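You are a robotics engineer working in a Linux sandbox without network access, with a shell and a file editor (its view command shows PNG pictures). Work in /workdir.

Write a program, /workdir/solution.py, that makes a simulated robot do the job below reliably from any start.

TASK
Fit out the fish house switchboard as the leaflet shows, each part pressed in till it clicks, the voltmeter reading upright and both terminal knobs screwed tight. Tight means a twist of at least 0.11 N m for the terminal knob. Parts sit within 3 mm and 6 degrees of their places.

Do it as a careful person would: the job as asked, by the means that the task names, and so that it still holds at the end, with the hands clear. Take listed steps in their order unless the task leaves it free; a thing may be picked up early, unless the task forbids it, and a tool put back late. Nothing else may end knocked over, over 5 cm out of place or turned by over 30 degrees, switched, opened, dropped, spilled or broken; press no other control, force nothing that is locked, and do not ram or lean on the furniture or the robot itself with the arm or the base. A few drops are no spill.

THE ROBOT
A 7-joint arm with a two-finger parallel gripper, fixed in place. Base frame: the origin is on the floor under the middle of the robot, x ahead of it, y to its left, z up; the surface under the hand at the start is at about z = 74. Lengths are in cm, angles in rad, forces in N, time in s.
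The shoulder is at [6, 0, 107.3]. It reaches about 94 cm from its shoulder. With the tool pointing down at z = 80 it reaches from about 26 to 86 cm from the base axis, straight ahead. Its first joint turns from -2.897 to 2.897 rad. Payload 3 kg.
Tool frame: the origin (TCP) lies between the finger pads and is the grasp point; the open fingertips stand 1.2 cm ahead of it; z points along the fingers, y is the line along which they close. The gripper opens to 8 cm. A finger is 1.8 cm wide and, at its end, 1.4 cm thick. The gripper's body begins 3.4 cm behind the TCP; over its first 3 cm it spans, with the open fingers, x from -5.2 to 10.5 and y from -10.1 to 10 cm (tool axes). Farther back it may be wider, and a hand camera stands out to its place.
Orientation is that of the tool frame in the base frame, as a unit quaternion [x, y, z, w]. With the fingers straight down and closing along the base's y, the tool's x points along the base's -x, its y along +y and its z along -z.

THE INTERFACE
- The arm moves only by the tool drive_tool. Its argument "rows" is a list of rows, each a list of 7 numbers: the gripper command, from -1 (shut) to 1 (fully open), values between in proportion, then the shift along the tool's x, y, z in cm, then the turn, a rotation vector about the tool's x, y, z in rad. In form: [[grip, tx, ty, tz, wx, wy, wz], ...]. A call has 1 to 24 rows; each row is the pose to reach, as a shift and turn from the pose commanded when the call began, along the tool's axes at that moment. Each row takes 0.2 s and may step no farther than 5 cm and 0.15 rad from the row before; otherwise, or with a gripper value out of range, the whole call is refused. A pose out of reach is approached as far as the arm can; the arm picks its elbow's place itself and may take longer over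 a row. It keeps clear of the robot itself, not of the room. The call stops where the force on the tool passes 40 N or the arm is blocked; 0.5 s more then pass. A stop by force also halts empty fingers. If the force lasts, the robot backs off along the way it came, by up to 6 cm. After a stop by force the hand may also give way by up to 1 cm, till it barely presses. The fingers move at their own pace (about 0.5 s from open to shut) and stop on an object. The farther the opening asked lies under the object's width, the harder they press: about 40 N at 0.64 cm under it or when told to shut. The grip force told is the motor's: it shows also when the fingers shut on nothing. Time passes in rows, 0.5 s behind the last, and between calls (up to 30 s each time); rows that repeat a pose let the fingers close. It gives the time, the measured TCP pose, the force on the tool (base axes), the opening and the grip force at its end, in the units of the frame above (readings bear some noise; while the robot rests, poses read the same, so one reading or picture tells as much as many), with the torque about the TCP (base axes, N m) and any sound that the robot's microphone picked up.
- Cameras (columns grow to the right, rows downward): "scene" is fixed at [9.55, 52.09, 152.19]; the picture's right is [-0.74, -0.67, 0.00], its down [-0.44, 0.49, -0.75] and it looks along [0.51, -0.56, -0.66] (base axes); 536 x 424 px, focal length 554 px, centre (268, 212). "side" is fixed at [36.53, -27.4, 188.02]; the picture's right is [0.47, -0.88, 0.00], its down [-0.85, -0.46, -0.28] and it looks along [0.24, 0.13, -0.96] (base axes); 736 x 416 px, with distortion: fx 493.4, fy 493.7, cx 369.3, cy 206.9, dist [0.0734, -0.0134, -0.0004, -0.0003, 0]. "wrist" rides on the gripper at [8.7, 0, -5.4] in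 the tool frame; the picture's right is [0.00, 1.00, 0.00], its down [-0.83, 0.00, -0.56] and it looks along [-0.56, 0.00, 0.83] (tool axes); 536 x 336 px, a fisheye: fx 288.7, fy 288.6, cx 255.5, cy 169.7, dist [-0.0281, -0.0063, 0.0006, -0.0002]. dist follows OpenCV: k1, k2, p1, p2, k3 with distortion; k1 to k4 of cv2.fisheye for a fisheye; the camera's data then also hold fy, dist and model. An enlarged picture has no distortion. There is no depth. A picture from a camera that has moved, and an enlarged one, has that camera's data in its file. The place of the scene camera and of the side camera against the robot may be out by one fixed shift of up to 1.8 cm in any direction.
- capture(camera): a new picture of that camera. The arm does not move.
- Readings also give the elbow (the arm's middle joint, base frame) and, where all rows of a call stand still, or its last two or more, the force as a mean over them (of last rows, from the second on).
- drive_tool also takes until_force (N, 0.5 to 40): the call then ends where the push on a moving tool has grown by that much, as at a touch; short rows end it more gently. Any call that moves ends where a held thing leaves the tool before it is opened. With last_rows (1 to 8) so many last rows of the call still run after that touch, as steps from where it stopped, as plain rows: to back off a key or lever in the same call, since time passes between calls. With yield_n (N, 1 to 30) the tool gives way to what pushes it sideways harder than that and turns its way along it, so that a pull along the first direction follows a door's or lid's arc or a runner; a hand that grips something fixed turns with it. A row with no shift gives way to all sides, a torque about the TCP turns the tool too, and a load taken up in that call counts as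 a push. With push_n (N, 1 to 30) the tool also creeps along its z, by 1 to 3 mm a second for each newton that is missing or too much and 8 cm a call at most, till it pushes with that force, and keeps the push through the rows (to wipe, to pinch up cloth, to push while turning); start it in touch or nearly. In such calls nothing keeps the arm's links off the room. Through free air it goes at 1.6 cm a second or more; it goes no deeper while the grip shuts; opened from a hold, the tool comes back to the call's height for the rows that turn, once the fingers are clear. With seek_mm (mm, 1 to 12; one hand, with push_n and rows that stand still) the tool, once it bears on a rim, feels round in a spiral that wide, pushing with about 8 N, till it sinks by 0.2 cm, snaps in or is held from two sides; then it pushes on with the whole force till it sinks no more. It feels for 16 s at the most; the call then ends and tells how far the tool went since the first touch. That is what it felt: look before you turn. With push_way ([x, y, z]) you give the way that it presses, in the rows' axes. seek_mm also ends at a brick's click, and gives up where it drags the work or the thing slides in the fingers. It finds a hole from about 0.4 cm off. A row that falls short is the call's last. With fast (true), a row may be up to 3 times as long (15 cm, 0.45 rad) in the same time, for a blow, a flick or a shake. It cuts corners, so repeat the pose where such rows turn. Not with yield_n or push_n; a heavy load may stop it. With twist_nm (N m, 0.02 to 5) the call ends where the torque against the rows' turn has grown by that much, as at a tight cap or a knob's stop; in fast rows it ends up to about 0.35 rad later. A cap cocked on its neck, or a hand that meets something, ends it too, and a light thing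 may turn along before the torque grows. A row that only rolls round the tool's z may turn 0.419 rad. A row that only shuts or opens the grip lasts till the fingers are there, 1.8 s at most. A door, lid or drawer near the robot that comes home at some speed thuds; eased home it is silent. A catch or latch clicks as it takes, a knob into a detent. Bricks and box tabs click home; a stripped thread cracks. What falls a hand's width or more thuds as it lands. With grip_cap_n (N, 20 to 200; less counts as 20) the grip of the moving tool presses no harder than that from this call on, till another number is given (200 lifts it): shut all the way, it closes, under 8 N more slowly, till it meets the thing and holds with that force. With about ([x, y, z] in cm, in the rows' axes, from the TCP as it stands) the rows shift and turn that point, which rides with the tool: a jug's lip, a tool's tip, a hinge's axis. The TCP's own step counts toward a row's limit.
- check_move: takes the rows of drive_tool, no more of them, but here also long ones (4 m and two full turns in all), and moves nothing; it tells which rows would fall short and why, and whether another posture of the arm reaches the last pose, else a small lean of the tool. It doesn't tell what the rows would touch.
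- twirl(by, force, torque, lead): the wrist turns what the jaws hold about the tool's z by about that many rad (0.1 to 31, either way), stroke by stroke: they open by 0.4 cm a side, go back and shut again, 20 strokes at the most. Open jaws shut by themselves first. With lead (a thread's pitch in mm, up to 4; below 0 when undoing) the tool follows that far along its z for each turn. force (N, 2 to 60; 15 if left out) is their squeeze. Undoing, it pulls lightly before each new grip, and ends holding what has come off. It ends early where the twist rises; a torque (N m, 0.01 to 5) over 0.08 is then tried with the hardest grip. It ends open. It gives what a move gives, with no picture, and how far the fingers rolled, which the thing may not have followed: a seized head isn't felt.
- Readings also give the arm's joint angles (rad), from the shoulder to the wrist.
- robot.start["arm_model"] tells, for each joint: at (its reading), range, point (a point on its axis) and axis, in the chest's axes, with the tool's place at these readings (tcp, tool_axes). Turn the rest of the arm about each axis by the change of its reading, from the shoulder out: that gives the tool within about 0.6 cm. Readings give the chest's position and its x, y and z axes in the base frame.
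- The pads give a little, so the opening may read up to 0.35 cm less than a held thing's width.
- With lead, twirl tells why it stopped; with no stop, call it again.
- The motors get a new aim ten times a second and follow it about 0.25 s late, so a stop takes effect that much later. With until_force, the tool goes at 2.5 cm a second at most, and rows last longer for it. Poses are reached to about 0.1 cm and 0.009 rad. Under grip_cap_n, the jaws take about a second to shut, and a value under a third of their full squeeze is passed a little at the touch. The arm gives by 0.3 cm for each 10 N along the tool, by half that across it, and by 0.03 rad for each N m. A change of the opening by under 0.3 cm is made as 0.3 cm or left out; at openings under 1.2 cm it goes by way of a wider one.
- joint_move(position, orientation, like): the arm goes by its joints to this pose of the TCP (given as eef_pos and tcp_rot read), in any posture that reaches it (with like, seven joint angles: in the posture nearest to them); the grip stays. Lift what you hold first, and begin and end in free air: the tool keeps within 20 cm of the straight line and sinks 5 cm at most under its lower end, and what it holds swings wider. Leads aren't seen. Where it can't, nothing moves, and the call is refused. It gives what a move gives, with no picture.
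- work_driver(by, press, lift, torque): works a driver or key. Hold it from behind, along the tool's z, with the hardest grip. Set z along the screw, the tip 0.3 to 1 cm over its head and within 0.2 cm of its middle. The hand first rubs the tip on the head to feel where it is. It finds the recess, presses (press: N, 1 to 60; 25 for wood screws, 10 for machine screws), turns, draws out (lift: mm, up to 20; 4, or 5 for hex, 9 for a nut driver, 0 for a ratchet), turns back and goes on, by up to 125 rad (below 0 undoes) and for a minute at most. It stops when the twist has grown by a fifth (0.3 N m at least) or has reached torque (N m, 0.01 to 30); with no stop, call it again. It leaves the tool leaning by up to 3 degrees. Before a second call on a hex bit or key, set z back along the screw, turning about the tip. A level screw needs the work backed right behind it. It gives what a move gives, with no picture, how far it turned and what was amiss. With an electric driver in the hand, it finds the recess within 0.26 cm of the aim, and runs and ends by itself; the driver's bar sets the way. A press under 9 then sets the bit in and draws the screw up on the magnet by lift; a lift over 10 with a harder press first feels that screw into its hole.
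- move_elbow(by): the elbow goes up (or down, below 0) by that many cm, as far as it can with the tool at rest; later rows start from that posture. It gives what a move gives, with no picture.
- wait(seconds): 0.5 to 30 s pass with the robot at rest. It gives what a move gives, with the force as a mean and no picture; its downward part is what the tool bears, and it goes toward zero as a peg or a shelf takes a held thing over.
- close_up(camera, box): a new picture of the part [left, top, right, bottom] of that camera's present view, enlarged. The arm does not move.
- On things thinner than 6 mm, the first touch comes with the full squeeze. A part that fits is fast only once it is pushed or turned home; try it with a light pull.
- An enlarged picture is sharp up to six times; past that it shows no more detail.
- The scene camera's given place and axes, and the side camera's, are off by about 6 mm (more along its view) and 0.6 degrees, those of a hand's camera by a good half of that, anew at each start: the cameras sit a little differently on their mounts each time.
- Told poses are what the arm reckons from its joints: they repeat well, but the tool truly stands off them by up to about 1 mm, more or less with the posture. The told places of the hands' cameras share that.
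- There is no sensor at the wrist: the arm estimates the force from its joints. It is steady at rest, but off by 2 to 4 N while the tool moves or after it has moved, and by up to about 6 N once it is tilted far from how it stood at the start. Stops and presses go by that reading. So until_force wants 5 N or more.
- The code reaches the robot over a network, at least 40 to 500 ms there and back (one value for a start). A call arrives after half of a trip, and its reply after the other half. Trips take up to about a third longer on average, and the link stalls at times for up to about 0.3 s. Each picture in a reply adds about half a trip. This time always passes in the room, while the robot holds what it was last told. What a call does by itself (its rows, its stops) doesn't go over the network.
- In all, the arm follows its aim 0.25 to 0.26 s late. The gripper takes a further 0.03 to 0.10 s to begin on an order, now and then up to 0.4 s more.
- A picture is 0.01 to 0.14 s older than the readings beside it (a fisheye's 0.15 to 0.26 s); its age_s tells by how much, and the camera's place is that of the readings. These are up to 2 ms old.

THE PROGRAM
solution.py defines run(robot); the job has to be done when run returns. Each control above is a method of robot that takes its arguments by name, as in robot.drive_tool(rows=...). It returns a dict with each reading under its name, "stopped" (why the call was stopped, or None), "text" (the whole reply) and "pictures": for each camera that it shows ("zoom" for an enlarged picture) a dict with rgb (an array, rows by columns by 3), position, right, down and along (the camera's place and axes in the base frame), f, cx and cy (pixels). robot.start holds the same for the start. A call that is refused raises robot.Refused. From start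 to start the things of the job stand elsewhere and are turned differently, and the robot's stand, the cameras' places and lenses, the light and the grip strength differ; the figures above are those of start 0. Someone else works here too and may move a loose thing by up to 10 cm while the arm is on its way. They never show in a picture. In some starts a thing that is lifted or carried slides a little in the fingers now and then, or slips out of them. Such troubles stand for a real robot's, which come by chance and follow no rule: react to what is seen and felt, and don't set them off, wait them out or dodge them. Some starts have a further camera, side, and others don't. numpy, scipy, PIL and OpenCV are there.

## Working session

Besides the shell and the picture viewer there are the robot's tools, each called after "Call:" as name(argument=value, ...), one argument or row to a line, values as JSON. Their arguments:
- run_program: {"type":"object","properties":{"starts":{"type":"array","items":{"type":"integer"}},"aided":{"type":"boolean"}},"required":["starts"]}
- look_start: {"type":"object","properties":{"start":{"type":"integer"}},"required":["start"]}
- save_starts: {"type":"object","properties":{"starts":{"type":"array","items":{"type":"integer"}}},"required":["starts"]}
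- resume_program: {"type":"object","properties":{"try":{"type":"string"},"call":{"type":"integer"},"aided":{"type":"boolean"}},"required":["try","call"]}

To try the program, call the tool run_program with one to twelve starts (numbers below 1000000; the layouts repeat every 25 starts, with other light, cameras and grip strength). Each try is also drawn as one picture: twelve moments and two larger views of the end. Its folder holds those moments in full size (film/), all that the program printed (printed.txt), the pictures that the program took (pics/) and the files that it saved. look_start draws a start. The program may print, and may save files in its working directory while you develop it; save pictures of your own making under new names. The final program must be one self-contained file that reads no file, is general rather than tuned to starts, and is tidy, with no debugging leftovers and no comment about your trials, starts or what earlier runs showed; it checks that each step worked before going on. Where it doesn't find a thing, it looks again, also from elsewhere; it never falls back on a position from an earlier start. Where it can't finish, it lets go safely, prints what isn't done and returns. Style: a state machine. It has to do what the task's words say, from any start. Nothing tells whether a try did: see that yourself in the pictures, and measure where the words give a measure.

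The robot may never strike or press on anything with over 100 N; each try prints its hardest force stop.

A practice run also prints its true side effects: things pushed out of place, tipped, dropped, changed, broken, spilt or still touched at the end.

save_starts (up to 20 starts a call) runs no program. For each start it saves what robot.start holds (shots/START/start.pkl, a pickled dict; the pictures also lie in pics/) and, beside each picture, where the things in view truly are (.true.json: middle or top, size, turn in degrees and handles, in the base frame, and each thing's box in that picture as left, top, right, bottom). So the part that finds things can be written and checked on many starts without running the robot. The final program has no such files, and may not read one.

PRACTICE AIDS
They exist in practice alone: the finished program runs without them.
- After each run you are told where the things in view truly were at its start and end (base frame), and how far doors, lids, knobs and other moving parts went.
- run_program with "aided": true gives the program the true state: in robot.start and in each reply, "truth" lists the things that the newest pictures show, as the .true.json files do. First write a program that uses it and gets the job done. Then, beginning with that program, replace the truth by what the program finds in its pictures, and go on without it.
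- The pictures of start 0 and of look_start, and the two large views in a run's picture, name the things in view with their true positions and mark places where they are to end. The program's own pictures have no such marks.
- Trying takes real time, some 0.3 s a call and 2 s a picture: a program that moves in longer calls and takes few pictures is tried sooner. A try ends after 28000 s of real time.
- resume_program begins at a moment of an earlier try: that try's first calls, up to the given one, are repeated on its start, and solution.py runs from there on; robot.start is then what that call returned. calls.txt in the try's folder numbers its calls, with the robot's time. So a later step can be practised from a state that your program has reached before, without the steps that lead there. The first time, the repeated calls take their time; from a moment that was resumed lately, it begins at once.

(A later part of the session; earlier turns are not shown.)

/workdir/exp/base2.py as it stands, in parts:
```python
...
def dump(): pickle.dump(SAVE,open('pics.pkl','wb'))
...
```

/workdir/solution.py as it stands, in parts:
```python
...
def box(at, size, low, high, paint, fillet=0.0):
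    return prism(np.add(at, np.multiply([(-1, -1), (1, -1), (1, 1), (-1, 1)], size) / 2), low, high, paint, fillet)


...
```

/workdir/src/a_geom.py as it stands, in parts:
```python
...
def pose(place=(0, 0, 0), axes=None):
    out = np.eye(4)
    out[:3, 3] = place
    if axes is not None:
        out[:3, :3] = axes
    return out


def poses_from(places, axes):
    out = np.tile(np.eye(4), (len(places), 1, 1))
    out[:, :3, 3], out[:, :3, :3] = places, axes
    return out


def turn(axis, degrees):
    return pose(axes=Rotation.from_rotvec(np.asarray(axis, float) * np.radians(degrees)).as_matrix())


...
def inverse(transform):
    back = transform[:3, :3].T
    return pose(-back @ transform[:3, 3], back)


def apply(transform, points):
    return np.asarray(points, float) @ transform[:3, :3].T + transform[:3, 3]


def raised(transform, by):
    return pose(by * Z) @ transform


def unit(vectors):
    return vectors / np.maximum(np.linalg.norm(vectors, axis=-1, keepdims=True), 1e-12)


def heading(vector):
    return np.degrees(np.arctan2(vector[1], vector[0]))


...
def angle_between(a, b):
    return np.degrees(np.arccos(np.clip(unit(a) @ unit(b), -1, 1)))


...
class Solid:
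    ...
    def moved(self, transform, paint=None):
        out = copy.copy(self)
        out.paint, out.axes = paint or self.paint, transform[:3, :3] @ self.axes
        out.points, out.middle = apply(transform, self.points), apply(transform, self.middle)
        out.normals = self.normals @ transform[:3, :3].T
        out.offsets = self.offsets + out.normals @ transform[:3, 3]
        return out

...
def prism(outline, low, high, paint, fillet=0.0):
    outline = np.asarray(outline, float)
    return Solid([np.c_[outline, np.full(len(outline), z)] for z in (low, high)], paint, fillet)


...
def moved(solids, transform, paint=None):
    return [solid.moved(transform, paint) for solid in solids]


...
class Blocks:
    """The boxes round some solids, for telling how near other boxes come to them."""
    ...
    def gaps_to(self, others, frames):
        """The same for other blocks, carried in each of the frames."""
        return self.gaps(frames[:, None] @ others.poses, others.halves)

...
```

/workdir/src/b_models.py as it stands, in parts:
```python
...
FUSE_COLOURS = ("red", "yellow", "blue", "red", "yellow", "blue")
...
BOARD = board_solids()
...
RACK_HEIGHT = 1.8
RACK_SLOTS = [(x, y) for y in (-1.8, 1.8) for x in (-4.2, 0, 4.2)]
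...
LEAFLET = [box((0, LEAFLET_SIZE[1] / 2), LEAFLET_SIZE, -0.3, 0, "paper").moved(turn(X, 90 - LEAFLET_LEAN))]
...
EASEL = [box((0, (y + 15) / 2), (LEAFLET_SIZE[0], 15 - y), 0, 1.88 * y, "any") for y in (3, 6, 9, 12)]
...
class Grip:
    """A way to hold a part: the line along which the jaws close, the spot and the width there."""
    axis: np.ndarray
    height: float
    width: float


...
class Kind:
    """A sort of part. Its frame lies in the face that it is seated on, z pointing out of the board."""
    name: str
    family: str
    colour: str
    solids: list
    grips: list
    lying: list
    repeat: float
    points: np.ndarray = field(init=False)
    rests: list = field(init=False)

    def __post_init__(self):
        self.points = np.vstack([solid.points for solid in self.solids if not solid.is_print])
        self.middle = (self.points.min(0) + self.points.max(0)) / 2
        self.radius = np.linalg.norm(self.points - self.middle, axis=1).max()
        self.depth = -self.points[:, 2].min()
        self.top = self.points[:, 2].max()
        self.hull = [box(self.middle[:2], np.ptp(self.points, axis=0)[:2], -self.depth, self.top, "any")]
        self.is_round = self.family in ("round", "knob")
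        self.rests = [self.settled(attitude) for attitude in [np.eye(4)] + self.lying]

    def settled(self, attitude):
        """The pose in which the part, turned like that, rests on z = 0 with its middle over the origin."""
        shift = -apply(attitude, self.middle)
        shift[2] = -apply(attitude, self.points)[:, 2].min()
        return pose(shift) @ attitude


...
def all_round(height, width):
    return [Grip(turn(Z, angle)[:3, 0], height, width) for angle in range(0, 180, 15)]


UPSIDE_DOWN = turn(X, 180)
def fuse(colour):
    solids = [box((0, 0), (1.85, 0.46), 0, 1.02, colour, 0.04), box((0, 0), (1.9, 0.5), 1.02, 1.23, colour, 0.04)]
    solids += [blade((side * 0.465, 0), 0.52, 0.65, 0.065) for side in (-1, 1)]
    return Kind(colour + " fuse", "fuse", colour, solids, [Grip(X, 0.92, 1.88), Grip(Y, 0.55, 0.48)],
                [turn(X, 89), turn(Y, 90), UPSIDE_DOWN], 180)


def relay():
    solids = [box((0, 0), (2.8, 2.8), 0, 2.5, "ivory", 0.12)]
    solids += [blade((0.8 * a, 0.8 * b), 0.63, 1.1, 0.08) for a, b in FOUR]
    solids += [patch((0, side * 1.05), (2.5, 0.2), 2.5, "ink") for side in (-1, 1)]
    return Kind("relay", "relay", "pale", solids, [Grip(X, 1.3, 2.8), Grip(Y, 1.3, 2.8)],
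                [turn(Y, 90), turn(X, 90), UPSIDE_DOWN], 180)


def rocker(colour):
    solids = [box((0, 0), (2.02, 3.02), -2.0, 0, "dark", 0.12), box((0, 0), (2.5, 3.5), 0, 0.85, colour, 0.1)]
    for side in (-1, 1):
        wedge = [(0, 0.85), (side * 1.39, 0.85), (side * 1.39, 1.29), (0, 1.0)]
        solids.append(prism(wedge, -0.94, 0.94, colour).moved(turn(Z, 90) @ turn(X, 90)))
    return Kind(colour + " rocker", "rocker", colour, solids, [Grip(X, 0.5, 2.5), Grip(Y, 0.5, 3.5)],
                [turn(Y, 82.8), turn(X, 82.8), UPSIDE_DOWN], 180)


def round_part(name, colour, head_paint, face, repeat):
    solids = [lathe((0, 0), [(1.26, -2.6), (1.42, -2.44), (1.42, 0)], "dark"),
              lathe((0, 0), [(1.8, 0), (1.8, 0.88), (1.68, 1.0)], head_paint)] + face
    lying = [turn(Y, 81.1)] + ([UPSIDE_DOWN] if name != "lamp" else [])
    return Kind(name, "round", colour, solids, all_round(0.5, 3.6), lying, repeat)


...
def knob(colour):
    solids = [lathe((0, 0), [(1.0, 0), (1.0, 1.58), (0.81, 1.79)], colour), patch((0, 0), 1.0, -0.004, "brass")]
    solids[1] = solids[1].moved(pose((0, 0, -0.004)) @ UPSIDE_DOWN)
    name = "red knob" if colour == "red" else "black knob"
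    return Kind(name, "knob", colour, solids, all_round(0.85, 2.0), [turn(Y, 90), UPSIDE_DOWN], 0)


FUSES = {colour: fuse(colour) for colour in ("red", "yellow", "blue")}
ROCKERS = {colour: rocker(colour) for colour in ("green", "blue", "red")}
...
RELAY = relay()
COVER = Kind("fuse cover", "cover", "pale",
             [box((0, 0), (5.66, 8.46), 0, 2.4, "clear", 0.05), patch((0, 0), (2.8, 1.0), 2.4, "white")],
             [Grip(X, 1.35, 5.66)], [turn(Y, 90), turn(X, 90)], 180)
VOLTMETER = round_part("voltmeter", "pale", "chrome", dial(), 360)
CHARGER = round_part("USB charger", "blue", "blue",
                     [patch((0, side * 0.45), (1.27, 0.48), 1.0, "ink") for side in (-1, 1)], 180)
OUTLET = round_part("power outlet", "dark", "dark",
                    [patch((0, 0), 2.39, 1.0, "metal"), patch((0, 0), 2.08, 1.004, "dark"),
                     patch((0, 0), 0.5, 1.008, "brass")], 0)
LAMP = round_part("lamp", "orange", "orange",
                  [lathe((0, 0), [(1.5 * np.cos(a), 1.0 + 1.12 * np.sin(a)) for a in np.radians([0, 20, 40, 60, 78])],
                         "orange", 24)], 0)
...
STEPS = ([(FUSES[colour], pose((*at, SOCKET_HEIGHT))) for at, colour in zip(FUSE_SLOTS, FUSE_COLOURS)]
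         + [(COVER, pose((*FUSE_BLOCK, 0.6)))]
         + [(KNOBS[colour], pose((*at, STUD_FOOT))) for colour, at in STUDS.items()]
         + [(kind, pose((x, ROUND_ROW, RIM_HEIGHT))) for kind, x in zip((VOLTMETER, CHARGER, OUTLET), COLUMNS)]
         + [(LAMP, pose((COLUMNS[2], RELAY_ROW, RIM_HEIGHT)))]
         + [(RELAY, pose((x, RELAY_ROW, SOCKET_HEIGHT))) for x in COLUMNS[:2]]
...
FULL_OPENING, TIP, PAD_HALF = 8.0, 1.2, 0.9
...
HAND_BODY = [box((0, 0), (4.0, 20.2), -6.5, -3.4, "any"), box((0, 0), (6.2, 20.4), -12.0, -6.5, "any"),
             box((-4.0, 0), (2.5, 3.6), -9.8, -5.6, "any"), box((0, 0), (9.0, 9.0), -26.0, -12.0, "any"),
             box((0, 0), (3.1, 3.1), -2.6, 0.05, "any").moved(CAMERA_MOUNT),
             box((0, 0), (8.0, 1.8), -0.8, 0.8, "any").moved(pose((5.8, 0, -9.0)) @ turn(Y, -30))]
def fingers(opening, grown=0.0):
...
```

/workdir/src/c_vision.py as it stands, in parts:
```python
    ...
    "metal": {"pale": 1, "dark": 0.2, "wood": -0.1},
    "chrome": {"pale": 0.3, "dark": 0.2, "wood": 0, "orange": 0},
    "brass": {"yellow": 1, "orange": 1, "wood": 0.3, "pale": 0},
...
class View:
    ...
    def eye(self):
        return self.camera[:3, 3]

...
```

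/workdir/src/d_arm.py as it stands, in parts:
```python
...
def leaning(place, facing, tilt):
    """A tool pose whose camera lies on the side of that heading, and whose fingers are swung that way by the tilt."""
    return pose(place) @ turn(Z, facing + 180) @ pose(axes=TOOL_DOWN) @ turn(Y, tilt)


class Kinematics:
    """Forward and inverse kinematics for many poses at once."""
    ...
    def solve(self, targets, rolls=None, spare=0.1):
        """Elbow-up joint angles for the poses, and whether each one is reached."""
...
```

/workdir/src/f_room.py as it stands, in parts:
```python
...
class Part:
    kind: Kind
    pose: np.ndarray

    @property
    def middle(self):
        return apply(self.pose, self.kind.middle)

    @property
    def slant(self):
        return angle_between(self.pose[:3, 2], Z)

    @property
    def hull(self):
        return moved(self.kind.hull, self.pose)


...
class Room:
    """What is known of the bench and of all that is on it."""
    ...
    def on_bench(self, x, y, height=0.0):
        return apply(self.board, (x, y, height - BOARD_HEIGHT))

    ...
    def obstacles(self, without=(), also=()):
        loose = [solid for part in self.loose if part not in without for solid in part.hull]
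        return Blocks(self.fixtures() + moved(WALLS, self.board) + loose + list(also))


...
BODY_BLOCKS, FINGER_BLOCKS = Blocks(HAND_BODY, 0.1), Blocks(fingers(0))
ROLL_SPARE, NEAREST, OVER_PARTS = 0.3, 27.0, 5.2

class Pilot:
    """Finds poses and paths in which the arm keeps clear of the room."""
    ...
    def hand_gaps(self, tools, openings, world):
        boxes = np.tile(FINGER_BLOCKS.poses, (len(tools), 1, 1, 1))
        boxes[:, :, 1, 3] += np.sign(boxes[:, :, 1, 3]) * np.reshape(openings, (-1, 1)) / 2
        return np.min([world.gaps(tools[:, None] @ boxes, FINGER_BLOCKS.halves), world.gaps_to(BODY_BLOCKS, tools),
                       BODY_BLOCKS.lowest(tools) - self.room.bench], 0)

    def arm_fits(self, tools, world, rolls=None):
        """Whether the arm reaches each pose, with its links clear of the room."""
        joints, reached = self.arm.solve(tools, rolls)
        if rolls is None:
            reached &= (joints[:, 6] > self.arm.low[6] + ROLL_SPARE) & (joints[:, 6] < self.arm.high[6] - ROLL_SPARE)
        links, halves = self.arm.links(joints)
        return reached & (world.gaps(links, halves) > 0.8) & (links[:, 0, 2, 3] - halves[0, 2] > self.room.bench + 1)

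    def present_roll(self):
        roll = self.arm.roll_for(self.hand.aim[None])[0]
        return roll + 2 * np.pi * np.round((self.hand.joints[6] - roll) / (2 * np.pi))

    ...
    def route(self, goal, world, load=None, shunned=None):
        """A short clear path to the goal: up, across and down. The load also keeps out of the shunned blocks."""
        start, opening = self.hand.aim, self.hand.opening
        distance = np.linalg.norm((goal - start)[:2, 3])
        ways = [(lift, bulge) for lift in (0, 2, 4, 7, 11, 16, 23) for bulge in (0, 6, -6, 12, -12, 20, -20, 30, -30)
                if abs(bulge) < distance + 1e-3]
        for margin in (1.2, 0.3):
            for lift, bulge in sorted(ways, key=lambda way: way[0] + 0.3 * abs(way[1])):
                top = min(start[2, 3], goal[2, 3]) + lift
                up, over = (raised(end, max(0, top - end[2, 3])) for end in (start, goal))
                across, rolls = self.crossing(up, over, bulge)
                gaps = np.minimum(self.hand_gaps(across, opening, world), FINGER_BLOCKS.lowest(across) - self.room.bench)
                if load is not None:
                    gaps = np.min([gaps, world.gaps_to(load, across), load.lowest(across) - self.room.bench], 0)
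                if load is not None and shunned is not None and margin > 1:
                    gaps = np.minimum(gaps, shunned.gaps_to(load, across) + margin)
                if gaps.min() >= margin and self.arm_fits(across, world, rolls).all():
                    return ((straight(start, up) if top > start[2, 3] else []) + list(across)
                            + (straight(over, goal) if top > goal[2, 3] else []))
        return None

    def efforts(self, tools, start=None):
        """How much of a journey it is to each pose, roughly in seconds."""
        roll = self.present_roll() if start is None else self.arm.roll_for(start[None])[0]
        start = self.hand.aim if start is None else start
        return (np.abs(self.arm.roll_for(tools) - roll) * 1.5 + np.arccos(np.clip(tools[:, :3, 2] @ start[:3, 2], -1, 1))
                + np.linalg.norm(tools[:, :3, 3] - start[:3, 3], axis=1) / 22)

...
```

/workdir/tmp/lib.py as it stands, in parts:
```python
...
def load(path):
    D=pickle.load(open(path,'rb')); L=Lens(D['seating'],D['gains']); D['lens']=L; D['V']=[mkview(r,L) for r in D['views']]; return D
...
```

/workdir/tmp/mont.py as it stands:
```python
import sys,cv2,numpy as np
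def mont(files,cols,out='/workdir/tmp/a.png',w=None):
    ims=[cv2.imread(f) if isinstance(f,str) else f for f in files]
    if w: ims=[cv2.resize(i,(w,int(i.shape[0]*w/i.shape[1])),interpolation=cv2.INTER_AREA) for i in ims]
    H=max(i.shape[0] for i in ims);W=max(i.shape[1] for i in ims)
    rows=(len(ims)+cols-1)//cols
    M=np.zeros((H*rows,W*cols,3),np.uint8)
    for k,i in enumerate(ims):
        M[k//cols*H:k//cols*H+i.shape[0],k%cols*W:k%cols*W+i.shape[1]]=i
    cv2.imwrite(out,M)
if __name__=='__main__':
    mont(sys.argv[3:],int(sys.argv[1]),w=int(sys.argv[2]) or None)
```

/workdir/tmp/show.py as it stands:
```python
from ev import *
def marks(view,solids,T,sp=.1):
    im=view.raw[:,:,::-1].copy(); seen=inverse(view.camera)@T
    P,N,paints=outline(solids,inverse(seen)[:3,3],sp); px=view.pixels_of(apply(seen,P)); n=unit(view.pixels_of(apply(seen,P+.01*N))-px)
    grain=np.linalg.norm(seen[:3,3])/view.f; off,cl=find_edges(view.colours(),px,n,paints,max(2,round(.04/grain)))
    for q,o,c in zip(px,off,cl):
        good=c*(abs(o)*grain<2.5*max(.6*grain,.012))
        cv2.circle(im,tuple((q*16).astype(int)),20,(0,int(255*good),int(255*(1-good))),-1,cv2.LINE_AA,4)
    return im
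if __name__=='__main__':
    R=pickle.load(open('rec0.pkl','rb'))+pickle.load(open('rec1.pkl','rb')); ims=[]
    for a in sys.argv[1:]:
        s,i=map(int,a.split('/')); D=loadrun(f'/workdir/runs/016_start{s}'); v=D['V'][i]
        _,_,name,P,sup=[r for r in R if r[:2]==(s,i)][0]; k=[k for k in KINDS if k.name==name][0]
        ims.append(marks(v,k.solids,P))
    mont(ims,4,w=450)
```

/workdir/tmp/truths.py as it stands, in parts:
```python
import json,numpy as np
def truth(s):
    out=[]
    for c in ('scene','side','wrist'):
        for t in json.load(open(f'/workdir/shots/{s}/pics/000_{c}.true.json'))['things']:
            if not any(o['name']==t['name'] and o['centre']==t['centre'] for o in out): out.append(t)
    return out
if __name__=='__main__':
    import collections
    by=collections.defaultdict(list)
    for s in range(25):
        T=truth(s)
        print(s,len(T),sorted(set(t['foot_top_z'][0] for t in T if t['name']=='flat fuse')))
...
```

```bash
cd /workdir && head -4 runs/015_start0/printed.txt | cut -c1-300; python - <<'E'
p='src/b_models.py'; s=open(p).read()
s=s.replace('''box((0, 0), (2.02, 3.02), -2.0, 0, "dark", 0.12), box((0, 0), (2.5, 3.5), 0, 0.85, colour, 0.1)]''','''box((0, 0), (2.0, 3.02), -1.98, 0, "dark", 0.17), box((0, 0), (2.44, 3.47), 0, 0.9, colour, 0.1)]''')
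s=s.replace('''[(0, 0.85), (side * 1.39, 0.85), (side * 1.39, 1.29), (0, 1.0)]''','''[(0, 0.9), (side * 1.34, 0.9), (side * 1.34, 1.29), (0, 1.05)]''').replace("prism(wedge, -0.94, 0.94","prism(wedge, -0.96, 0.96")
s=s.replace("[Grip(X, 0.5, 2.5), Grip(Y, 0.5, 3.5)]","[Grip(X, 0.5, 2.44), Grip(Y, 0.5, 3.47)]")
s=s.replace("[(1.0, 0), (1.0, 1.58), (0.81, 1.79)]","[(1.0, 0), (1.0, 1.52), (0.81, 1.79)]").replace("(5.66, 8.46)","(5.66, 8.45)")
s=s.replace("[(1.26, -2.6), (1.42, -2.44), (1.42, 0)]","[(1.23, -2.6), (1.41, -2.42), (1.41, 0)]").replace("Grip(X, 0.92, 1.88)","Grip(X, 1.0, 1.88)")
open(p,'w').write(s)
p='src/c_vision.py'; s=open(p).read()
s=s.replace('"chrome": {"pale": 0.3, "dark": 0.2, "wood": 0, "orange": 0}','"chrome": {"pale": 0.3, "dark": 0.2, "wood": 0, "orange": -0.5}')
open(p,'w').write(s)
E
cd tmp; cat > t.py <<'E'
from lib import *
B=pickle.load(open('boards.pkl','rb')); B=B if isinstance(B,dict) else dict(enumerate(B))
for s in (21,23): B[s]=load(f'/workdir/runs/014_start{s}/survey.pkl')['board']
out={}
for s in range(25):
    b=B[s]; b=b[0] if isinstance(b,(tuple,list)) else b
    h=round(heading(b[:3,0])/45)*45; out[s]=b=pose((*b[:2,3],78.2))@turn(Z,h)
    r=[np.linalg.norm((b@t)[:2,3]-(6,0)) for _,t in STEPS]; rk=np.linalg.norm(apply(b,(27,-9,0))[:2]-(6,0))
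    print(s,b[:2,3],h,'seats %.0f-%.0f rack %.0f'%(min(r),max(r),rk),end=' | ')
pickle.dump(out,open('boards2.pkl','wb'))
E
python t.py
```

```text
red knob [ 67.77 -52.22  74.  ] 0.8004852 0.9489796
shut t 11.9 [67.08, -51.79, 77.11] F [1.2, -0.3, -0.9] M [0.09, 0.07, -0.04] w 0.0 30.8 | None {'mean force': [1.18, -0.29, -0.92]}
inhand [0.01 0.   0.01] [ 0. -0. -0.] 0.011341995 [0.97 0.98 0.96 2.85 2.85 2.85]
aim 1.88 is 3.33 t 19.8 [69.6, -18.34, 84.03] F [1.1, 0.1, 0.7] M [0.06, 0.12, -0.01] w 0.0 31.3 | None {}
0 [ 63.34 -11.14] -90 seats 51-68 rack 62 | 1 [66.17  7.67] -90 seats 55-69 rack 55 | 2 [70.28 17.05] -90 seats 59-76 rack 56 | 3 [63.76 14.  ] -90 seats 52-68 rack 50 | 4 [ 61.72 -29.16] -135 seats 55-72 rack 52 | 5 [62.12 17.8 ] -90 seats 51-69 rack 48 | 6 [65.26  6.58] -90 seats 54-68 rack 54 | 7 [64.61 -3.31] -90 seats 53-67 rack 58 | 8 [63.91  9.62] -90 seats 52-67 rack 52 | 9 [ 63.56 -13.28] -90 seats 52-69 rack 63 | 10 [ 64.48 -12.52] -90 seats 52-69 rack 63 | 11 [64.17 -0.62] -90 seats 52-66 rack 56 | 12 [64.46 -2.95] -90 seats 53-66 rack 58 | 13 [68.25 15.8 ] -90 seats 57-73 rack 54 | 14 [65.28 14.19] -90 seats 54-70 rack 52 | 15 [68.32 21.91] -90 seats 58-76 rack 54 | 16 [62.36 -2.33] -90 seats 50-64 rack 56 | 17 [ 64.65 -11.3 ] -90 seats 53-69 rack 63 | 18 [65.7  -2.06] -90 seats 54-67 rack 58 | 19 [70.45 27.26] -90 seats 61-80 rack 55 | 20 [69.85 23.72] -90 seats 60-78 rack 55 | 21 [63.92  8.01] -90 seats 52-67 rack 52 | 22 [65.1   8.21] -90 seats 54-68 rack 54 | 23 [ 57.97 -39.6 ] -135 seats 59-73 rack 59 | 24 [66.47 12.9 ] -90 seats 55-71 rack 53 | 
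```

```bash
cd /workdir
python - <<'E'
p='src/b_models.py'; s=open(p).read()
s=s.replace('''    """A way to hold a part: the line along which the jaws close, the spot and the width there."""
    axis: np.ndarray
    height: float
    width: float
''','''    """A way to hold a part: the line along which the jaws close, the spot, the width there, and if it bears a push."""
    axis: np.ndarray
    height: float
    width: float
    firm: bool = True
''')
s=s.replace('''    """A sort of part. Its frame lies in the face that it is seated on, z pointing out of the board."""
''','''    """A sort of part. Its frame lies in the face that it is seated on, z pointing out of the board.

    It looks the same after a turn of `repeat` degrees. Over its seat, it begins to go in at the height
    `entry` and then sinks freely down to the height `catch`.
    """
''')
s=s.replace("    repeat: float\n","    repeat: int\n    entry: float\n    catch: float\n")
s=s.replace("Grip(X, 1.0, 1.88)","Grip(X, 1.0, 1.88, False)")
s=s.replace("[turn(X, 89), turn(Y, 90), UPSIDE_DOWN], 180)","[turn(X, 89), turn(Y, 90), UPSIDE_DOWN], 180, 0.65, 0.38)")
s=s.replace("[turn(Y, 90), turn(X, 90), UPSIDE_DOWN], 180)","[turn(Y, 90), turn(X, 90), UPSIDE_DOWN], 180, 1.1, 0.5)")
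s=s.replace("[turn(Y, 82.8), turn(X, 82.8), UPSIDE_DOWN], 180)","[turn(Y, 82.8), turn(X, 82.8), UPSIDE_DOWN], 180, 2.0, 0.2)")
s=s.replace("all_round(0.5, 3.6), lying, repeat)","all_round(0.5, 3.6), lying, repeat, 2.6, 0.15)")
s=s.replace("[turn(Y, 90), UPSIDE_DOWN], 0)","[turn(Y, 90), UPSIDE_DOWN], 0, 0.9, 0.58)")
s=s.replace("[turn(Y, 90), turn(X, 90)], 180)","[turn(Y, 90), turn(X, 90)], 180, 0.8, 0.15)")
open(p,'w').write(s)

p='src/f_room.py'; s=open(p).read()
s=s.replace('''    @property
    def hull(self):
        return moved(self.kind.hull, self.pose)
''','''    @property
    def floor(self):
        return apply(self.pose, self.kind.points)[:, 2].min()

    @property
    def hull(self):
        return moved(self.kind.hull, self.pose)

    @property
    def solids(self):
        return moved(self.kind.solids, self.pose)
''')
s=s.replace("ROLL_SPARE, NEAREST, OVER_PARTS = 0.3, 27.0, 5.2","ROLL_SPARE, OVER_PARTS = 0.3, 5.2")
s=s.replace('''    def present_roll(self):''','''    def hover(self, tools, load=None):
        """The poses right over these in which the hand and its load pass over any loose part."""
        lowest = np.min([blocks.lowest(tools) for blocks in (FINGER_BLOCKS, BODY_BLOCKS, load) if blocks], 0)
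        return poses_from(tools[:, :3, 3] + np.outer(np.maximum(self.room.bench + OVER_PARTS - lowest, 2.5), Z),
                          tools[:, :3, :3])

    def present_roll(self):''')
a=s.index("                gaps = np.minimum(self.hand_gaps(across"); b=s.index("                if gaps.min() >= margin")
s=s[:a]+'''                lowest = min(blocks.lowest(across).min() for blocks in (FINGER_BLOCKS, BODY_BLOCKS, load) if blocks)
                if lowest < self.room.bench + OVER_PARTS - 0.7:
                    continue
                gaps = self.hand_gaps(across, opening, world)
                if load:
                    gaps = np.minimum(gaps, world.gaps_to(load, across))
                if load and shunned and margin > 1:
                    gaps = np.minimum(gaps, shunned.gaps_to(load, across) + margin)
'''+s[b:]
open(p,'w').write(s)
E
cat > src/h_planner.py <<'E'
# ---------------------------------------------------------------- planning

PAD = np.array(list(itertools.product(np.linspace(-PAD_HALF, PAD_HALF, 19), np.linspace(-PAD_HALF, TIP, 22))))
LOOSE_TILTS, FITTING_TILTS = (0, 15, 30, 44, 48, 52, -15), (0, 8, 16, -8, 24)
THIN = 0.45


@dataclass
class Grasp:
    """A tool pose for taking a part. Its width is None where the jaws meet the part askew."""
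    tool: np.ndarray
    width: float
    opening: float
    cost: float


@dataclass
class Transfer:
    """One journey of a part, onto the "board", the "rack" or the "bench", and how many will follow it."""
    part: Part
    grasp: Grasp
    goal: np.ndarray
    onto: str
    cost: float
    to_follow: int

    @property
    def held(self):
        """The part's pose in the tool's frame."""
        return inverse(self.grasp.tool) @ self.part.pose


def pinch(spot, across, up, tilt, rise, clearance):
    """The tool pose whose pads cover a spot that lies so high over a floor, with their corners clear of that floor."""
    ahead = np.cross(up, across)
    sine, cosine = np.sin(np.radians(tilt)), np.cos(np.radians(tilt))
    heights = PAD @ (sine, -cosine)
    lift = max(clearance - heights.min(), rise - heights.mean())
    covering = PAD[heights + lift < max(2 * rise, clearance + THIN)]
    place = spot + (lift - rise) * up - (covering @ (cosine, sine)).mean() * ahead
    return pose(place, np.c_[ahead, across, -up]) @ turn(Y, tilt)


def fitting_grasps(part, tilt):
    """Grasps from above that leave free all that goes into the board."""
    return [Grasp(part.pose @ pinch(grip.height * Z, side * grip.axis, Z, tilt, grip.height, grip.height - 0.35),
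                  grip.width, min(grip.width + 1.3, FULL_OPENING), 0)
            for grip in part.kind.grips if grip.firm for side in (1, -1)]


def loose_grasps(part, askew=False):
    """Grasps with level jaws: at the part's grips or, askew, across its middle from any side."""
    corners, floor = apply(part.pose, part.kind.points), part.floor
    lines = [(part.pose[:3, :3] @ grip.axis, apply(part.pose, grip.height * Z), grip.width) for grip in part.kind.grips]
    lines = [(unit(across * (1, 1, 0)), spot, width) for across, spot, width in lines if abs(across[2]) < 0.14]
    if askew:
        lines += [(turn(Z, yaw)[:3, 0], part.middle, None) for yaw in range(0, 180, 15)]
    grasps = []
    for (across, spot, width), side, tilt in itertools.product(lines, (1, -1), LOOSE_TILTS):
        rise = spot[2] - floor
        opening = min(2 * np.abs((corners - spot) @ across).max() + 1.3, FULL_OPENING)
        tool = pinch(spot, side * across, Z, tilt, rise, 0 if rise < THIN else 0.2)
        cost = abs(tilt) / 25 + (0 if width else 4 + 3 * (opening - 1.3) / part.kind.radius)
        grasps.append(Grasp(tool, width, opening, cost))
        if askew and tilt > 45 and rise > THIN:
            grasps.append(Grasp(pose(-0.7 * np.cross(Z, side * across)) @ tool, width, opening, cost + 3))
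    return grasps


class Planner:
    """Works out a part's next journey.

    An upright part is fitted. One that lies is first stood up, a fuse in the rack, and one on its head is
    first laid down. A part that can't be taken in the way that this needs is first shifted to a better spot.
    """

    def __init__(self, pilot):
        self.pilot, self.room = pilot, pilot.room
        self.failed = []

    def plan(self, part, seat, without=()):
        world = self.room.obstacles([part, *without])
        onward = self.fittings(part, seat, world) if part.slant < 25 else self.turnings(part, world)
        if not onward:
            return None
        best = self.best_grasps(part, [transfer.grasp for transfer in onward], world, [t.cost for t in onward])
        return onward[best[0]] if best else self.shifting(part, world, onward)

    def clearing(self, parts, seat):
        """A journey that takes another part out of the way of one of these."""
        for part in parts:
            spots = [part.middle] + [self.room.rack[:3, 3]] * (part.kind.family == "fuse")
            others = sorted((other for other in self.room.loose if other is not part),
                            key=lambda other: np.linalg.norm(np.subtract(spots, other.middle), axis=1).min())[:6]
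            for count in range(1, len(others) + 1):
                wanted = self.plan(part, seat, others[:count])
                if wanted:
                    poses = (wanted.grasp.tool, wanted.goal @ inverse(wanted.held))
                    kept = [solid for tool in poses for solid in moved(HAND_BODY + fingers(wanted.grasp.opening), tool)]
                    for other in reversed(others[:count]):
                        transfer = self.shifting(other, self.room.obstacles([other]), kept_free=Blocks(kept))
                        if transfer:
                            return transfer
        return None

    def reachable(self, tools, gaps, costs, world, wanted=1):
        """The indices of the cheapest few poses that have room for the hand and that the arm gets to from above."""
        order = np.argsort(costs + 2 * np.maximum(1.2 - gaps, 0))
        order, found = order[gaps[order] > 0.15], []
        for batch in np.array_split(order, len(order) // 80 + 1) if len(order) else []:
            both = np.concatenate([tools[batch], self.pilot.hover(tools[batch])])
            found += list(batch[self.pilot.arm_fits(both, world).reshape(2, -1).all(0)])
            if len(found) >= wanted:
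                break
        return found[:wanted]

    def best_grasps(self, part, grasps, world, costs, wanted=1):
        tools, openings = np.array([grasp.tool for grasp in grasps]), [grasp.opening for grasp in grasps]
        gaps = np.minimum(self.pilot.hand_gaps(tools, openings, world) - 0.1,
                          self.pilot.hand_gaps(tools, openings, Blocks(part.solids)) + 0.6 * (np.array(openings) < FULL_OPENING) - 0.7 + 0.7 * 1)
        costs = np.array(costs) + self.pilot.efforts(tools)
        for tool in self.failed:
            costs += 6 * (np.abs(tools - tool)[:, :3] < (0.3, 0.3, 0.3, 1.5)).all((1, 2))
        return self.reachable(tools, gaps, costs, world, wanted)

    def fittings(self, part, seat, world):
        """All grasps with which the upright part could be put on its seat, as straight from above as can be."""
        kind = part.kind
        goals = np.array([seat @ turn(Z, yaw) for yaw in range(0, 360, kind.repeat or 45)])
        for tilt in FITTING_TILTS[:1] if kind.family == "knob" else FITTING_TILTS:
            options = []
            for grasp in fitting_grasps(part, tilt):
                tools = goals @ inverse(part.pose) @ grasp.tool
                gaps = self.pilot.hand_gaps(poses_from(tools[:, :3, 3] + 0.3 * Z, tools[:, :3, :3]),
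                                            grasp.width + RELEASE, world)
                costs = self.pilot.efforts(tools, grasp.tool) + np.maximum(0.8 - gaps, 0)
                options += [Transfer(part, grasp, goals[i], "board", costs[i], 0)
                            for i in self.reachable(tools, gaps, costs, world)]
            if options:
                return options
        return []

    def turnings(self, part, world):
        """All grasps with which the part could be stood up or, from its head, laid down."""
        kind, options = part.kind, []
        slants = [0] if part.slant < 135 else np.multiply((1, -1), angle_between(kind.rests[1][:3, 2], Z))
        for grasp, slant in itertools.product(loose_grasps(part), slants):
            across, axis = grasp.tool[:3, 1], part.pose[:3, 2]
            angle = slant - np.degrees(np.arctan2(np.cross(Z, axis) @ across, axis[2]))
            attitude = kind.settled(turn(across, angle) @ pose(axes=part.pose[:3, :3]))
            racked = kind.family == "fuse" and slant == 0
            goals = self.rack_goals() if racked else self.bench_goals(attitude)
            if angle_between((attitude @ inverse(part.pose) @ grasp.tool)[:3, 2], -Z) < 55:
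                transfer = self.placing(part, grasp, goals, "rack" if racked else "bench", world)
                options += [transfer] if transfer else []
        return options

    def shifting(self, part, world, onward=(), kept_free=None):
        """A journey over the bench, to a spot where one of the onward journeys can begin."""
        grasps = loose_grasps(part, askew=True)
        goals = self.bench_goals(part.kind.settled(pose(axes=part.pose[:3, :3])))
        fit = np.ones(len(goals), bool) if kept_free is None else kept_free.gaps_to(Blocks(part.kind.hull), goals) > 2
        if onward:
            fit[:] = False
            for transfer in sorted(onward, key=lambda transfer: transfer.cost)[::len(onward) // 4 + 1]:
                tools = goals @ inverse(transfer.held)
                gaps = np.minimum(world.gaps_to(BODY_BLOCKS, tools), world.gaps_to(FINGER_BLOCKS, tools) - 1) - 1.3
                fit[self.reachable(tools, gaps, self.detours(part, goals), world, 60, )] = True
        for i in self.best_grasps(part, grasps, world, [grasp.cost for grasp in grasps], 8) if fit.any() else []:
            transfer = self.placing(part, grasps[i], goals[fit], "bench", world)
            if transfer:
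                transfer.to_follow = 1 + max([0] + [other.to_follow for other in onward])
                return transfer
        return None

    def rack_goals(self):
        return np.array([self.room.rack @ pose((*slot, 0)) @ turn(Z, yaw) for slot in RACK_SLOTS for yaw in (0, 180)])

    def bench_goals(self, attitude):
        """Poses on the bench, at a handy distance from the arm and away from the bench's edge."""
        spots = np.array([self.room.on_bench(x, y) for x in range(-52, 53, 4) for y in range(-33, 12, 4)])
        distances = np.linalg.norm((spots - self.pilot.arm.shoulder)[:, :2], axis=1)
        spots = poses_from(spots[(distances > 38) & (distances < 72)], np.eye(3))
        return (spots[:, None] @ np.array([turn(Z, yaw) @ attitude for yaw in range(0, 360, 30)])).reshape(-1, 4, 4)

    def detours(self, part, goals):
        places = goals[:, :3, 3]
        return (np.linalg.norm(places - part.middle, axis=1) + np.linalg.norm(places - self.room.board[:3, 3], axis=1)) / 20

    def placing(self, part, grasp, goals, onto, world):
        """The journey to the best of the goals, or None."""
        tools = goals @ inverse(part.pose) @ grasp.tool
        if onto == "rack":
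            room_round = Blocks([solid for other in self.room.loose if other is not part for solid in other.hull]
                                + moved(BOARD, self.room.board)).gaps_to(Blocks(part.kind.hull), goals) - 1
            tools = poses_from(tools[:, :3, 3] + 0.6 * Z, tools[:, :3, :3])
        else:
            room_round = world.gaps_to(Blocks(part.kind.hull), goals) - 2.5
        gaps = np.where(room_round > 0, self.pilot.hand_gaps(tools, grasp.opening, world) - 0.1, 0)
        costs = self.pilot.efforts(tools, grasp.tool) + self.detours(part, goals)
        for i in self.reachable(tools, gaps, costs, world):
            return Transfer(part, grasp, goals[i], onto, costs[i] + 2 * max(1.2 - gaps[i], 0), 1 + (part.slant > 135))
        return None
E
```

```text
(no output)
```

```bash
cd /workdir && python - <<'E'
p='src/h_planner.py'; s=open(p).read()
s=s.replace("THIN = 0.45\n","THIN, RELEASE = 0.45, 0.85\n")
a=s.index("        gaps = np.minimum(self.pilot.hand_gaps(tools, openings, world) - 0.1,"); b=s.index("        costs = np.array(costs) + self.pilot.efforts(tools)")
s=s[:a]+'''        itself = Blocks(part.solids)
        around = np.where(np.less(openings, FULL_OPENING), itself.gaps_to(BODY_BLOCKS, tools),
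                          self.pilot.hand_gaps(tools, openings, itself)) > 0.15
        gaps = around * (self.pilot.hand_gaps(tools, openings, world) - 0.1)
'''+s[b:]
s=s.replace("        return onward[best[0]] if best else self.shifting(part, world, onward)\n","""        if best:
            return onward[best[0]]
        return None if part.kind.family == "fuse" and part.slant < 25 else self.shifting(part, world, onward)
""")
a=s.index("    def turnings(")
s=s[:a]+'''    def turnings(self, part, world):
        """All grasps with which the part could be stood up or, from its head, laid down."""
        kind, options = part.kind, []
        slants = [0] if part.slant < 135 else np.multiply((1, -1), angle_between(kind.rests[1][:3, 2], Z))
        for grasp, slant in itertools.product(loose_grasps(part), slants):
            across, axis = grasp.tool[:3, 1], part.pose[:3, 2]
            swing = turn(across, slant - np.degrees(np.arctan2(np.cross(Z, axis) @ across, axis[2])))
            attitude = kind.settled(swing @ pose(axes=part.pose[:3, :3]))
            tool = attitude @ inverse(part.pose) @ grasp.tool
            if kind.family == "fuse" and slant == 0:
                goals, onto, drop = self.rack_goals(part), "rack", RACK_HEIGHT - kind.depth
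            else:
                goals, onto, drop = None, "bench", 0
            if FINGER_BLOCKS.lowest(tool[None])[0] + drop > -0.05 and BODY_BLOCKS.lowest(tool[None])[0] + drop > 0:
                goals = self.bench_goals(kind, attitude, world) if goals is None else goals
                options.append(self.placing(part, grasp, goals, onto, world))
        return [option for option in options if option]

    def shifting(self, part, world, onward=(), kept_free=None):
        """A journey over the bench, to a spot where one of the onward journeys can begin."""
        goals = self.bench_goals(part.kind, part.kind.settled(pose(axes=part.pose[:3, :3])), world)
        if kept_free:
            goals = goals[kept_free.gaps_to(Blocks(part.kind.hull), goals) > 2]
        if onward:
            good = set()
            for transfer in sorted(onward, key=lambda transfer: transfer.cost)[::len(onward) // 4 + 1]:
                tools = goals @ inverse(transfer.held)
                gaps = np.minimum(world.gaps_to(BODY_BLOCKS, tools), world.gaps_to(FINGER_BLOCKS, tools) - 1) - 1.3
                good.update(self.reachable(tools, gaps, self.detours(part, goals), world, 60))
            goals = goals[sorted(good)]
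        grasps = loose_grasps(part, askew=True)
        for i in self.best_grasps(part, grasps, world, [grasp.cost for grasp in grasps], 8) if len(goals) else []:
            transfer = self.placing(part, grasps[i], goals, "bench", world)
            if transfer:
                transfer.to_follow = 1 + max([0] + [other.to_follow for other in onward])
                return transfer
        return None

    def rack_goals(self, part):
        goals = [self.room.rack @ pose((*slot, 0)) @ turn(Z, yaw) for slot in RACK_SLOTS for yaw in (0, 180)]
        return np.reshape([goal for goal in goals if all(np.linalg.norm(other.middle - goal[:3, 3]) > 3
                                                         for other in self.room.loose if other is not part)], (-1, 4, 4))

    def bench_goals(self, kind, attitude, world):
        """Poses in free spots of the bench, at a handy distance from the arm and away from the bench's edge."""
        spots = poses_from([self.room.on_bench(x, y) for x in range(-52, 53, 4) for y in range(-33, 12, 4)], np.eye(3))
        distances = np.linalg.norm(spots[:, :2, 3] - self.pilot.arm.shoulder[:2], axis=1)
        spots = spots[(distances > 38) & (distances < 72) & (world.gaps(spots[:, None], [kind.radius] * 3) > 2)]
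        return (spots[:, None] @ np.array([turn(Z, yaw) @ attitude for yaw in range(0, 360, 30)])).reshape(-1, 4, 4)

    def detours(self, part, goals):
        places = goals[:, :3, 3]
        return (np.linalg.norm(places - part.middle, axis=1) + np.linalg.norm(places - self.room.board[:3, 3], axis=1)) / 20

    def placing(self, part, grasp, goals, onto, world):
        """The journey to the best of the goals, or None."""
        if not len(goals):
            return None
        tools = pose(0.6 * Z * (onto == "rack")) @ goals @ inverse(part.pose) @ grasp.tool
        gaps = self.pilot.hand_gaps(tools, grasp.opening, world) - 0.1
        costs = self.pilot.efforts(tools, grasp.tool) + self.detours(part, goals)
        for i in self.reachable(tools, gaps, costs, world):
            return Transfer(part, grasp, goals[i], onto, costs[i] + 2 * max(1.2 - gaps[i], 0), 1 + (part.slant > 135))
        return None
'''
s=s.replace('''                gaps = self.pilot.hand_gaps(poses_from(tools[:, :3, 3] + 0.3 * Z, tools[:, :3, :3]),
                                            grasp.width + RELEASE, world)''','''                gaps = self.pilot.hand_gaps(pose(0.3 * Z) @ tools, grasp.width + RELEASE, world)''')
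open(p,'w').write(s)
E
cat > tmp/plansim.py <<'E'
from lib import *
B=pickle.load(open('/workdir/tmp/boards2.pkl','rb'))
class FH:
    def __init__(s,st): s.arm=Kinematics(st); s.aim=leaning((45,0,100),180,10); s.joints=s.arm.solve(s.aim)[0][0]; s.opening=8
def layout(s,rng):
    b=B[s].copy(); room=Room(b,None,b@pose((27,-9,-2.4))); fu=[FUSES[c] for c in FUSE_COLOURS]; ro=list(ROCKERS.values())
    for t in truth(s):
        n=t['name']; k={'flat fuse':lambda:fu.pop(0),'rocker switch':lambda:ro.pop(0),'fuse cover':lambda:COVER,'cube relay':lambda:RELAY,'voltmeter':lambda:VOLTMETER,'usb charger':lambda:CHARGER,'power outlet':lambda:OUTLET,'dome lamp':lambda:LAMP}[n]()
        r=k.rests[t['tilt']>20]; yaw=t['yaw'] if t['tilt']<20 else t['yaw']+(-90 if n=='flat fuse' else 180)-heading(r[:3,2])
        room.loose.append(Part(k,pose((*t['centre'][:2],74))@turn(Z,yaw)@r))
    for y in range(16,26):
        room.leaflet=b@pose((-2,y,-4.2)); L=Blocks(moved(LEAFLET+EASEL,room.leaflet))
        if min(L.gaps_to(Blocks(p.kind.hull),p.pose[None])[0] for p in room.loose)>1.5: break
    need=[k for k,_ in STEPS]
    for p in room.loose: need.remove(p.kind)
    for k in need:
        while True:
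            P=pose(room.on_bench(rng.uniform(0,42),rng.uniform(-30,20)))@turn(Z,rng.uniform(0,360))@k.rests[k.family in('fuse','relay','rocker') or k is LAMP]
            if room.obstacles().gaps_to(Blocks(k.hull),P[None])[0]>1.5 and np.linalg.norm(P[:2,3]-(6,0))<86: break
        room.loose.append(Part(k,P))
    return room
def sim(s,room,verbose=False):
    h=FH(pickle.load(open(f'/workdir/shots/{s%25}/start.pkl','rb'))); pi=Pilot(h,room); pl=Planner(pi); log=[]; t0=time.process_time(); tmax=0
    def go(T,world,load=None):
        p=pi.route(T,world,load)
        if p is None: log.append('NOROUTE')
        h.aim=T; h.joints=h.arm.solve(T)[0][0]
    for k,(kind,seat) in enumerate(STEPS):
        seat=room.board@seat; w=''
        for n in range(9):
            t1=time.process_time(); parts=[p for p in room.loose if p.kind is kind]
            plans=[t for t in (pl.plan(p,seat) for p in parts) if t]; c=''
            if plans: t=min(plans,key=lambda t:t.to_follow*20+t.cost)
            else: t=pl.clearing(parts,seat); c='C'
            tmax=max(tmax,time.process_time()-t1)
            if not t: log.append(f'FAIL {kind.name} {[(apply(inverse(room.board),p.middle)[:2].round(),round(np.linalg.norm(p.middle[:2]-(6,0)))) for p in parts]}'); room.loose.remove(parts[0]); break
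            tilt=angle_between(t.grasp.tool[:3,2],-Z); w+=c+t.onto[:2]+('%d'%round(tilt) if tilt>1 else '')+('~' if t.grasp.width is None else '')+'.'
            h.opening=t.grasp.opening; go(pi.hover(t.grasp.tool[None])[0],room.obstacles()); h.aim=t.grasp.tool
            room.loose.remove(t.part); load=Blocks(moved(t.part.kind.hull,t.held)); T=t.goal@inverse(t.held); h.opening=t.grasp.width or t.grasp.opening-1.3
            go(raised(T,t.part.kind.entry+1.5) if t.onto!='bench' else pi.hover(T[None],load)[0],room.obstacles(),load); h.aim=pi.hover(raised(T,3)[None])[0]
            (room.fitted if t.onto=='board' else room.loose).append(Part(t.part.kind,t.goal))
            if t.onto=='board': break
        else: log.append('LOOP')
        log.append(w)
    print(s,'n=%d cpu %.0f max %.1f'%(sum(w.count('.') for w in log if 'FAIL' not in w),time.process_time()-t0,tmax),' '.join(log),flush=True)
if __name__=='__main__':
    for s in map(int,sys.argv[1:]): sim(s,layout(s,np.random.default_rng(s)))
E
cd tmp; export OMP_NUM_THREADS=1; (python plansim.py 0 2 > o0.txt 2>&1 &  python plansim.py 1 3 > o1.txt 2>&1; wait); cat o0.txt o1.txt
```

```text
0 n=32 cpu 16 max 0.9 FAIL red fuse [(array([ 23., -11.]), 58), (array([23., -7.]), 61)] be~.ra52.be~.ra52. FAIL yellow fuse [(array([ 23., -11.]), 58), (array([ 31., -11.]), 63)] be.ra52.be~.ra52. FAIL blue fuse [(array([ 23., -11.]), 58), (array([31., -7.]), 66)] be.ra52.be.ra52. FAIL red fuse [(array([23., -7.]), 61)]  FAIL yellow fuse [(array([ 31., -11.]), 63)]  FAIL blue fuse [(array([31., -7.]), 66)]  bo. bo. bo. bo. bo. be48.bo. be30.be15.bo. FAIL relay [(array([-20., -16.]), 42), (array([-29.,  15.]), 74)]  FAIL relay [(array([-29.,  15.]), 74)]  be.be52.bo. be15.be52.bo. be15.be52.be.bo.
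2 n=27 cpu 15 max 1.5 FAIL red fuse [(array([ 23., -11.]), 54), (array([31., -7.]), 59)] be.ra52.be~.ra52. FAIL yellow fuse [(array([23., -7.]), 57), (array([ 31., -11.]), 55)] be~.ra52.be.ra52. FAIL blue fuse [(array([ 23., -11.]), 54), (array([23., -7.]), 57)] be15~.ra52.be~.ra52. FAIL red fuse [(array([31., -7.]), 59)]  FAIL yellow fuse [(array([ 31., -11.]), 55)]  FAIL blue fuse [(array([23., -7.]), 57)]  bo. bo. bo. be30.bo. bo. bo. be48~.be48.bo. FAIL relay [(array([-27.,  -0.]), 78), (array([-41., -18.]), 74)]  FAIL relay [(array([-41., -18.]), 74)]  FAIL green rocker [(array([-11.,  13.]), 82)]  be52.bo. be~.be52.bo.
1 n=26 cpu 19 max 4.4 FAIL red fuse [(array([ 9., 10.]), 71), (array([31., -7.]), 58)] be.ra52. FAIL yellow fuse [(array([ 31., -11.]), 55), (array([ 23., -11.]), 52)] be15.ra52.be~.ra52. FAIL blue fuse [(array([ 31., -11.]), 55), (array([23., -7.]), 55)] be~.ra52.be15.ra52. FAIL red fuse [(array([31., -7.]), 58)]  FAIL yellow fuse [(array([ 23., -11.]), 52)]  FAIL blue fuse [(array([23., -7.]), 55)]  bo. bo. bo. be15.bo. bo. bo. FAIL lamp [(array([-2., 11.]), 71)]  FAIL relay [(array([-19., -31.]), 40), (array([ -4., -18.]), 44)]  FAIL relay [(array([ -4., -18.]), 44)]  be15~.be48.bo. be15~.be52.bo. be.be52.bo.
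3 n=29 cpu 13 max 0.7 FAIL red fuse [(array([27., -7.]), 52), (array([ 23., -11.]), 48)] be.ra52.be15.ra52. FAIL yellow fuse [(array([ 31., -11.]), 50), (array([23., -7.]), 51)] be.ra52.be.ra52. FAIL blue fuse [(array([31., -7.]), 53), (array([ 31., -11.]), 50)] be15.ra52.be15.ra52. FAIL red fuse [(array([ 23., -11.]), 48)]  FAIL yellow fuse [(array([23., -7.]), 51)]  FAIL blue fuse [(array([ 31., -11.]), 50)]  be~.bo. bo. bo. bo. bo. bo. be~.be44.bo. FAIL relay [(array([-28.,  -6.]), 67), (array([-29.,  21.]), 89)]  FAIL relay [(array([-29.,  21.]), 89)]  be52.bo. be52.bo. be15~.be48.bo.
```

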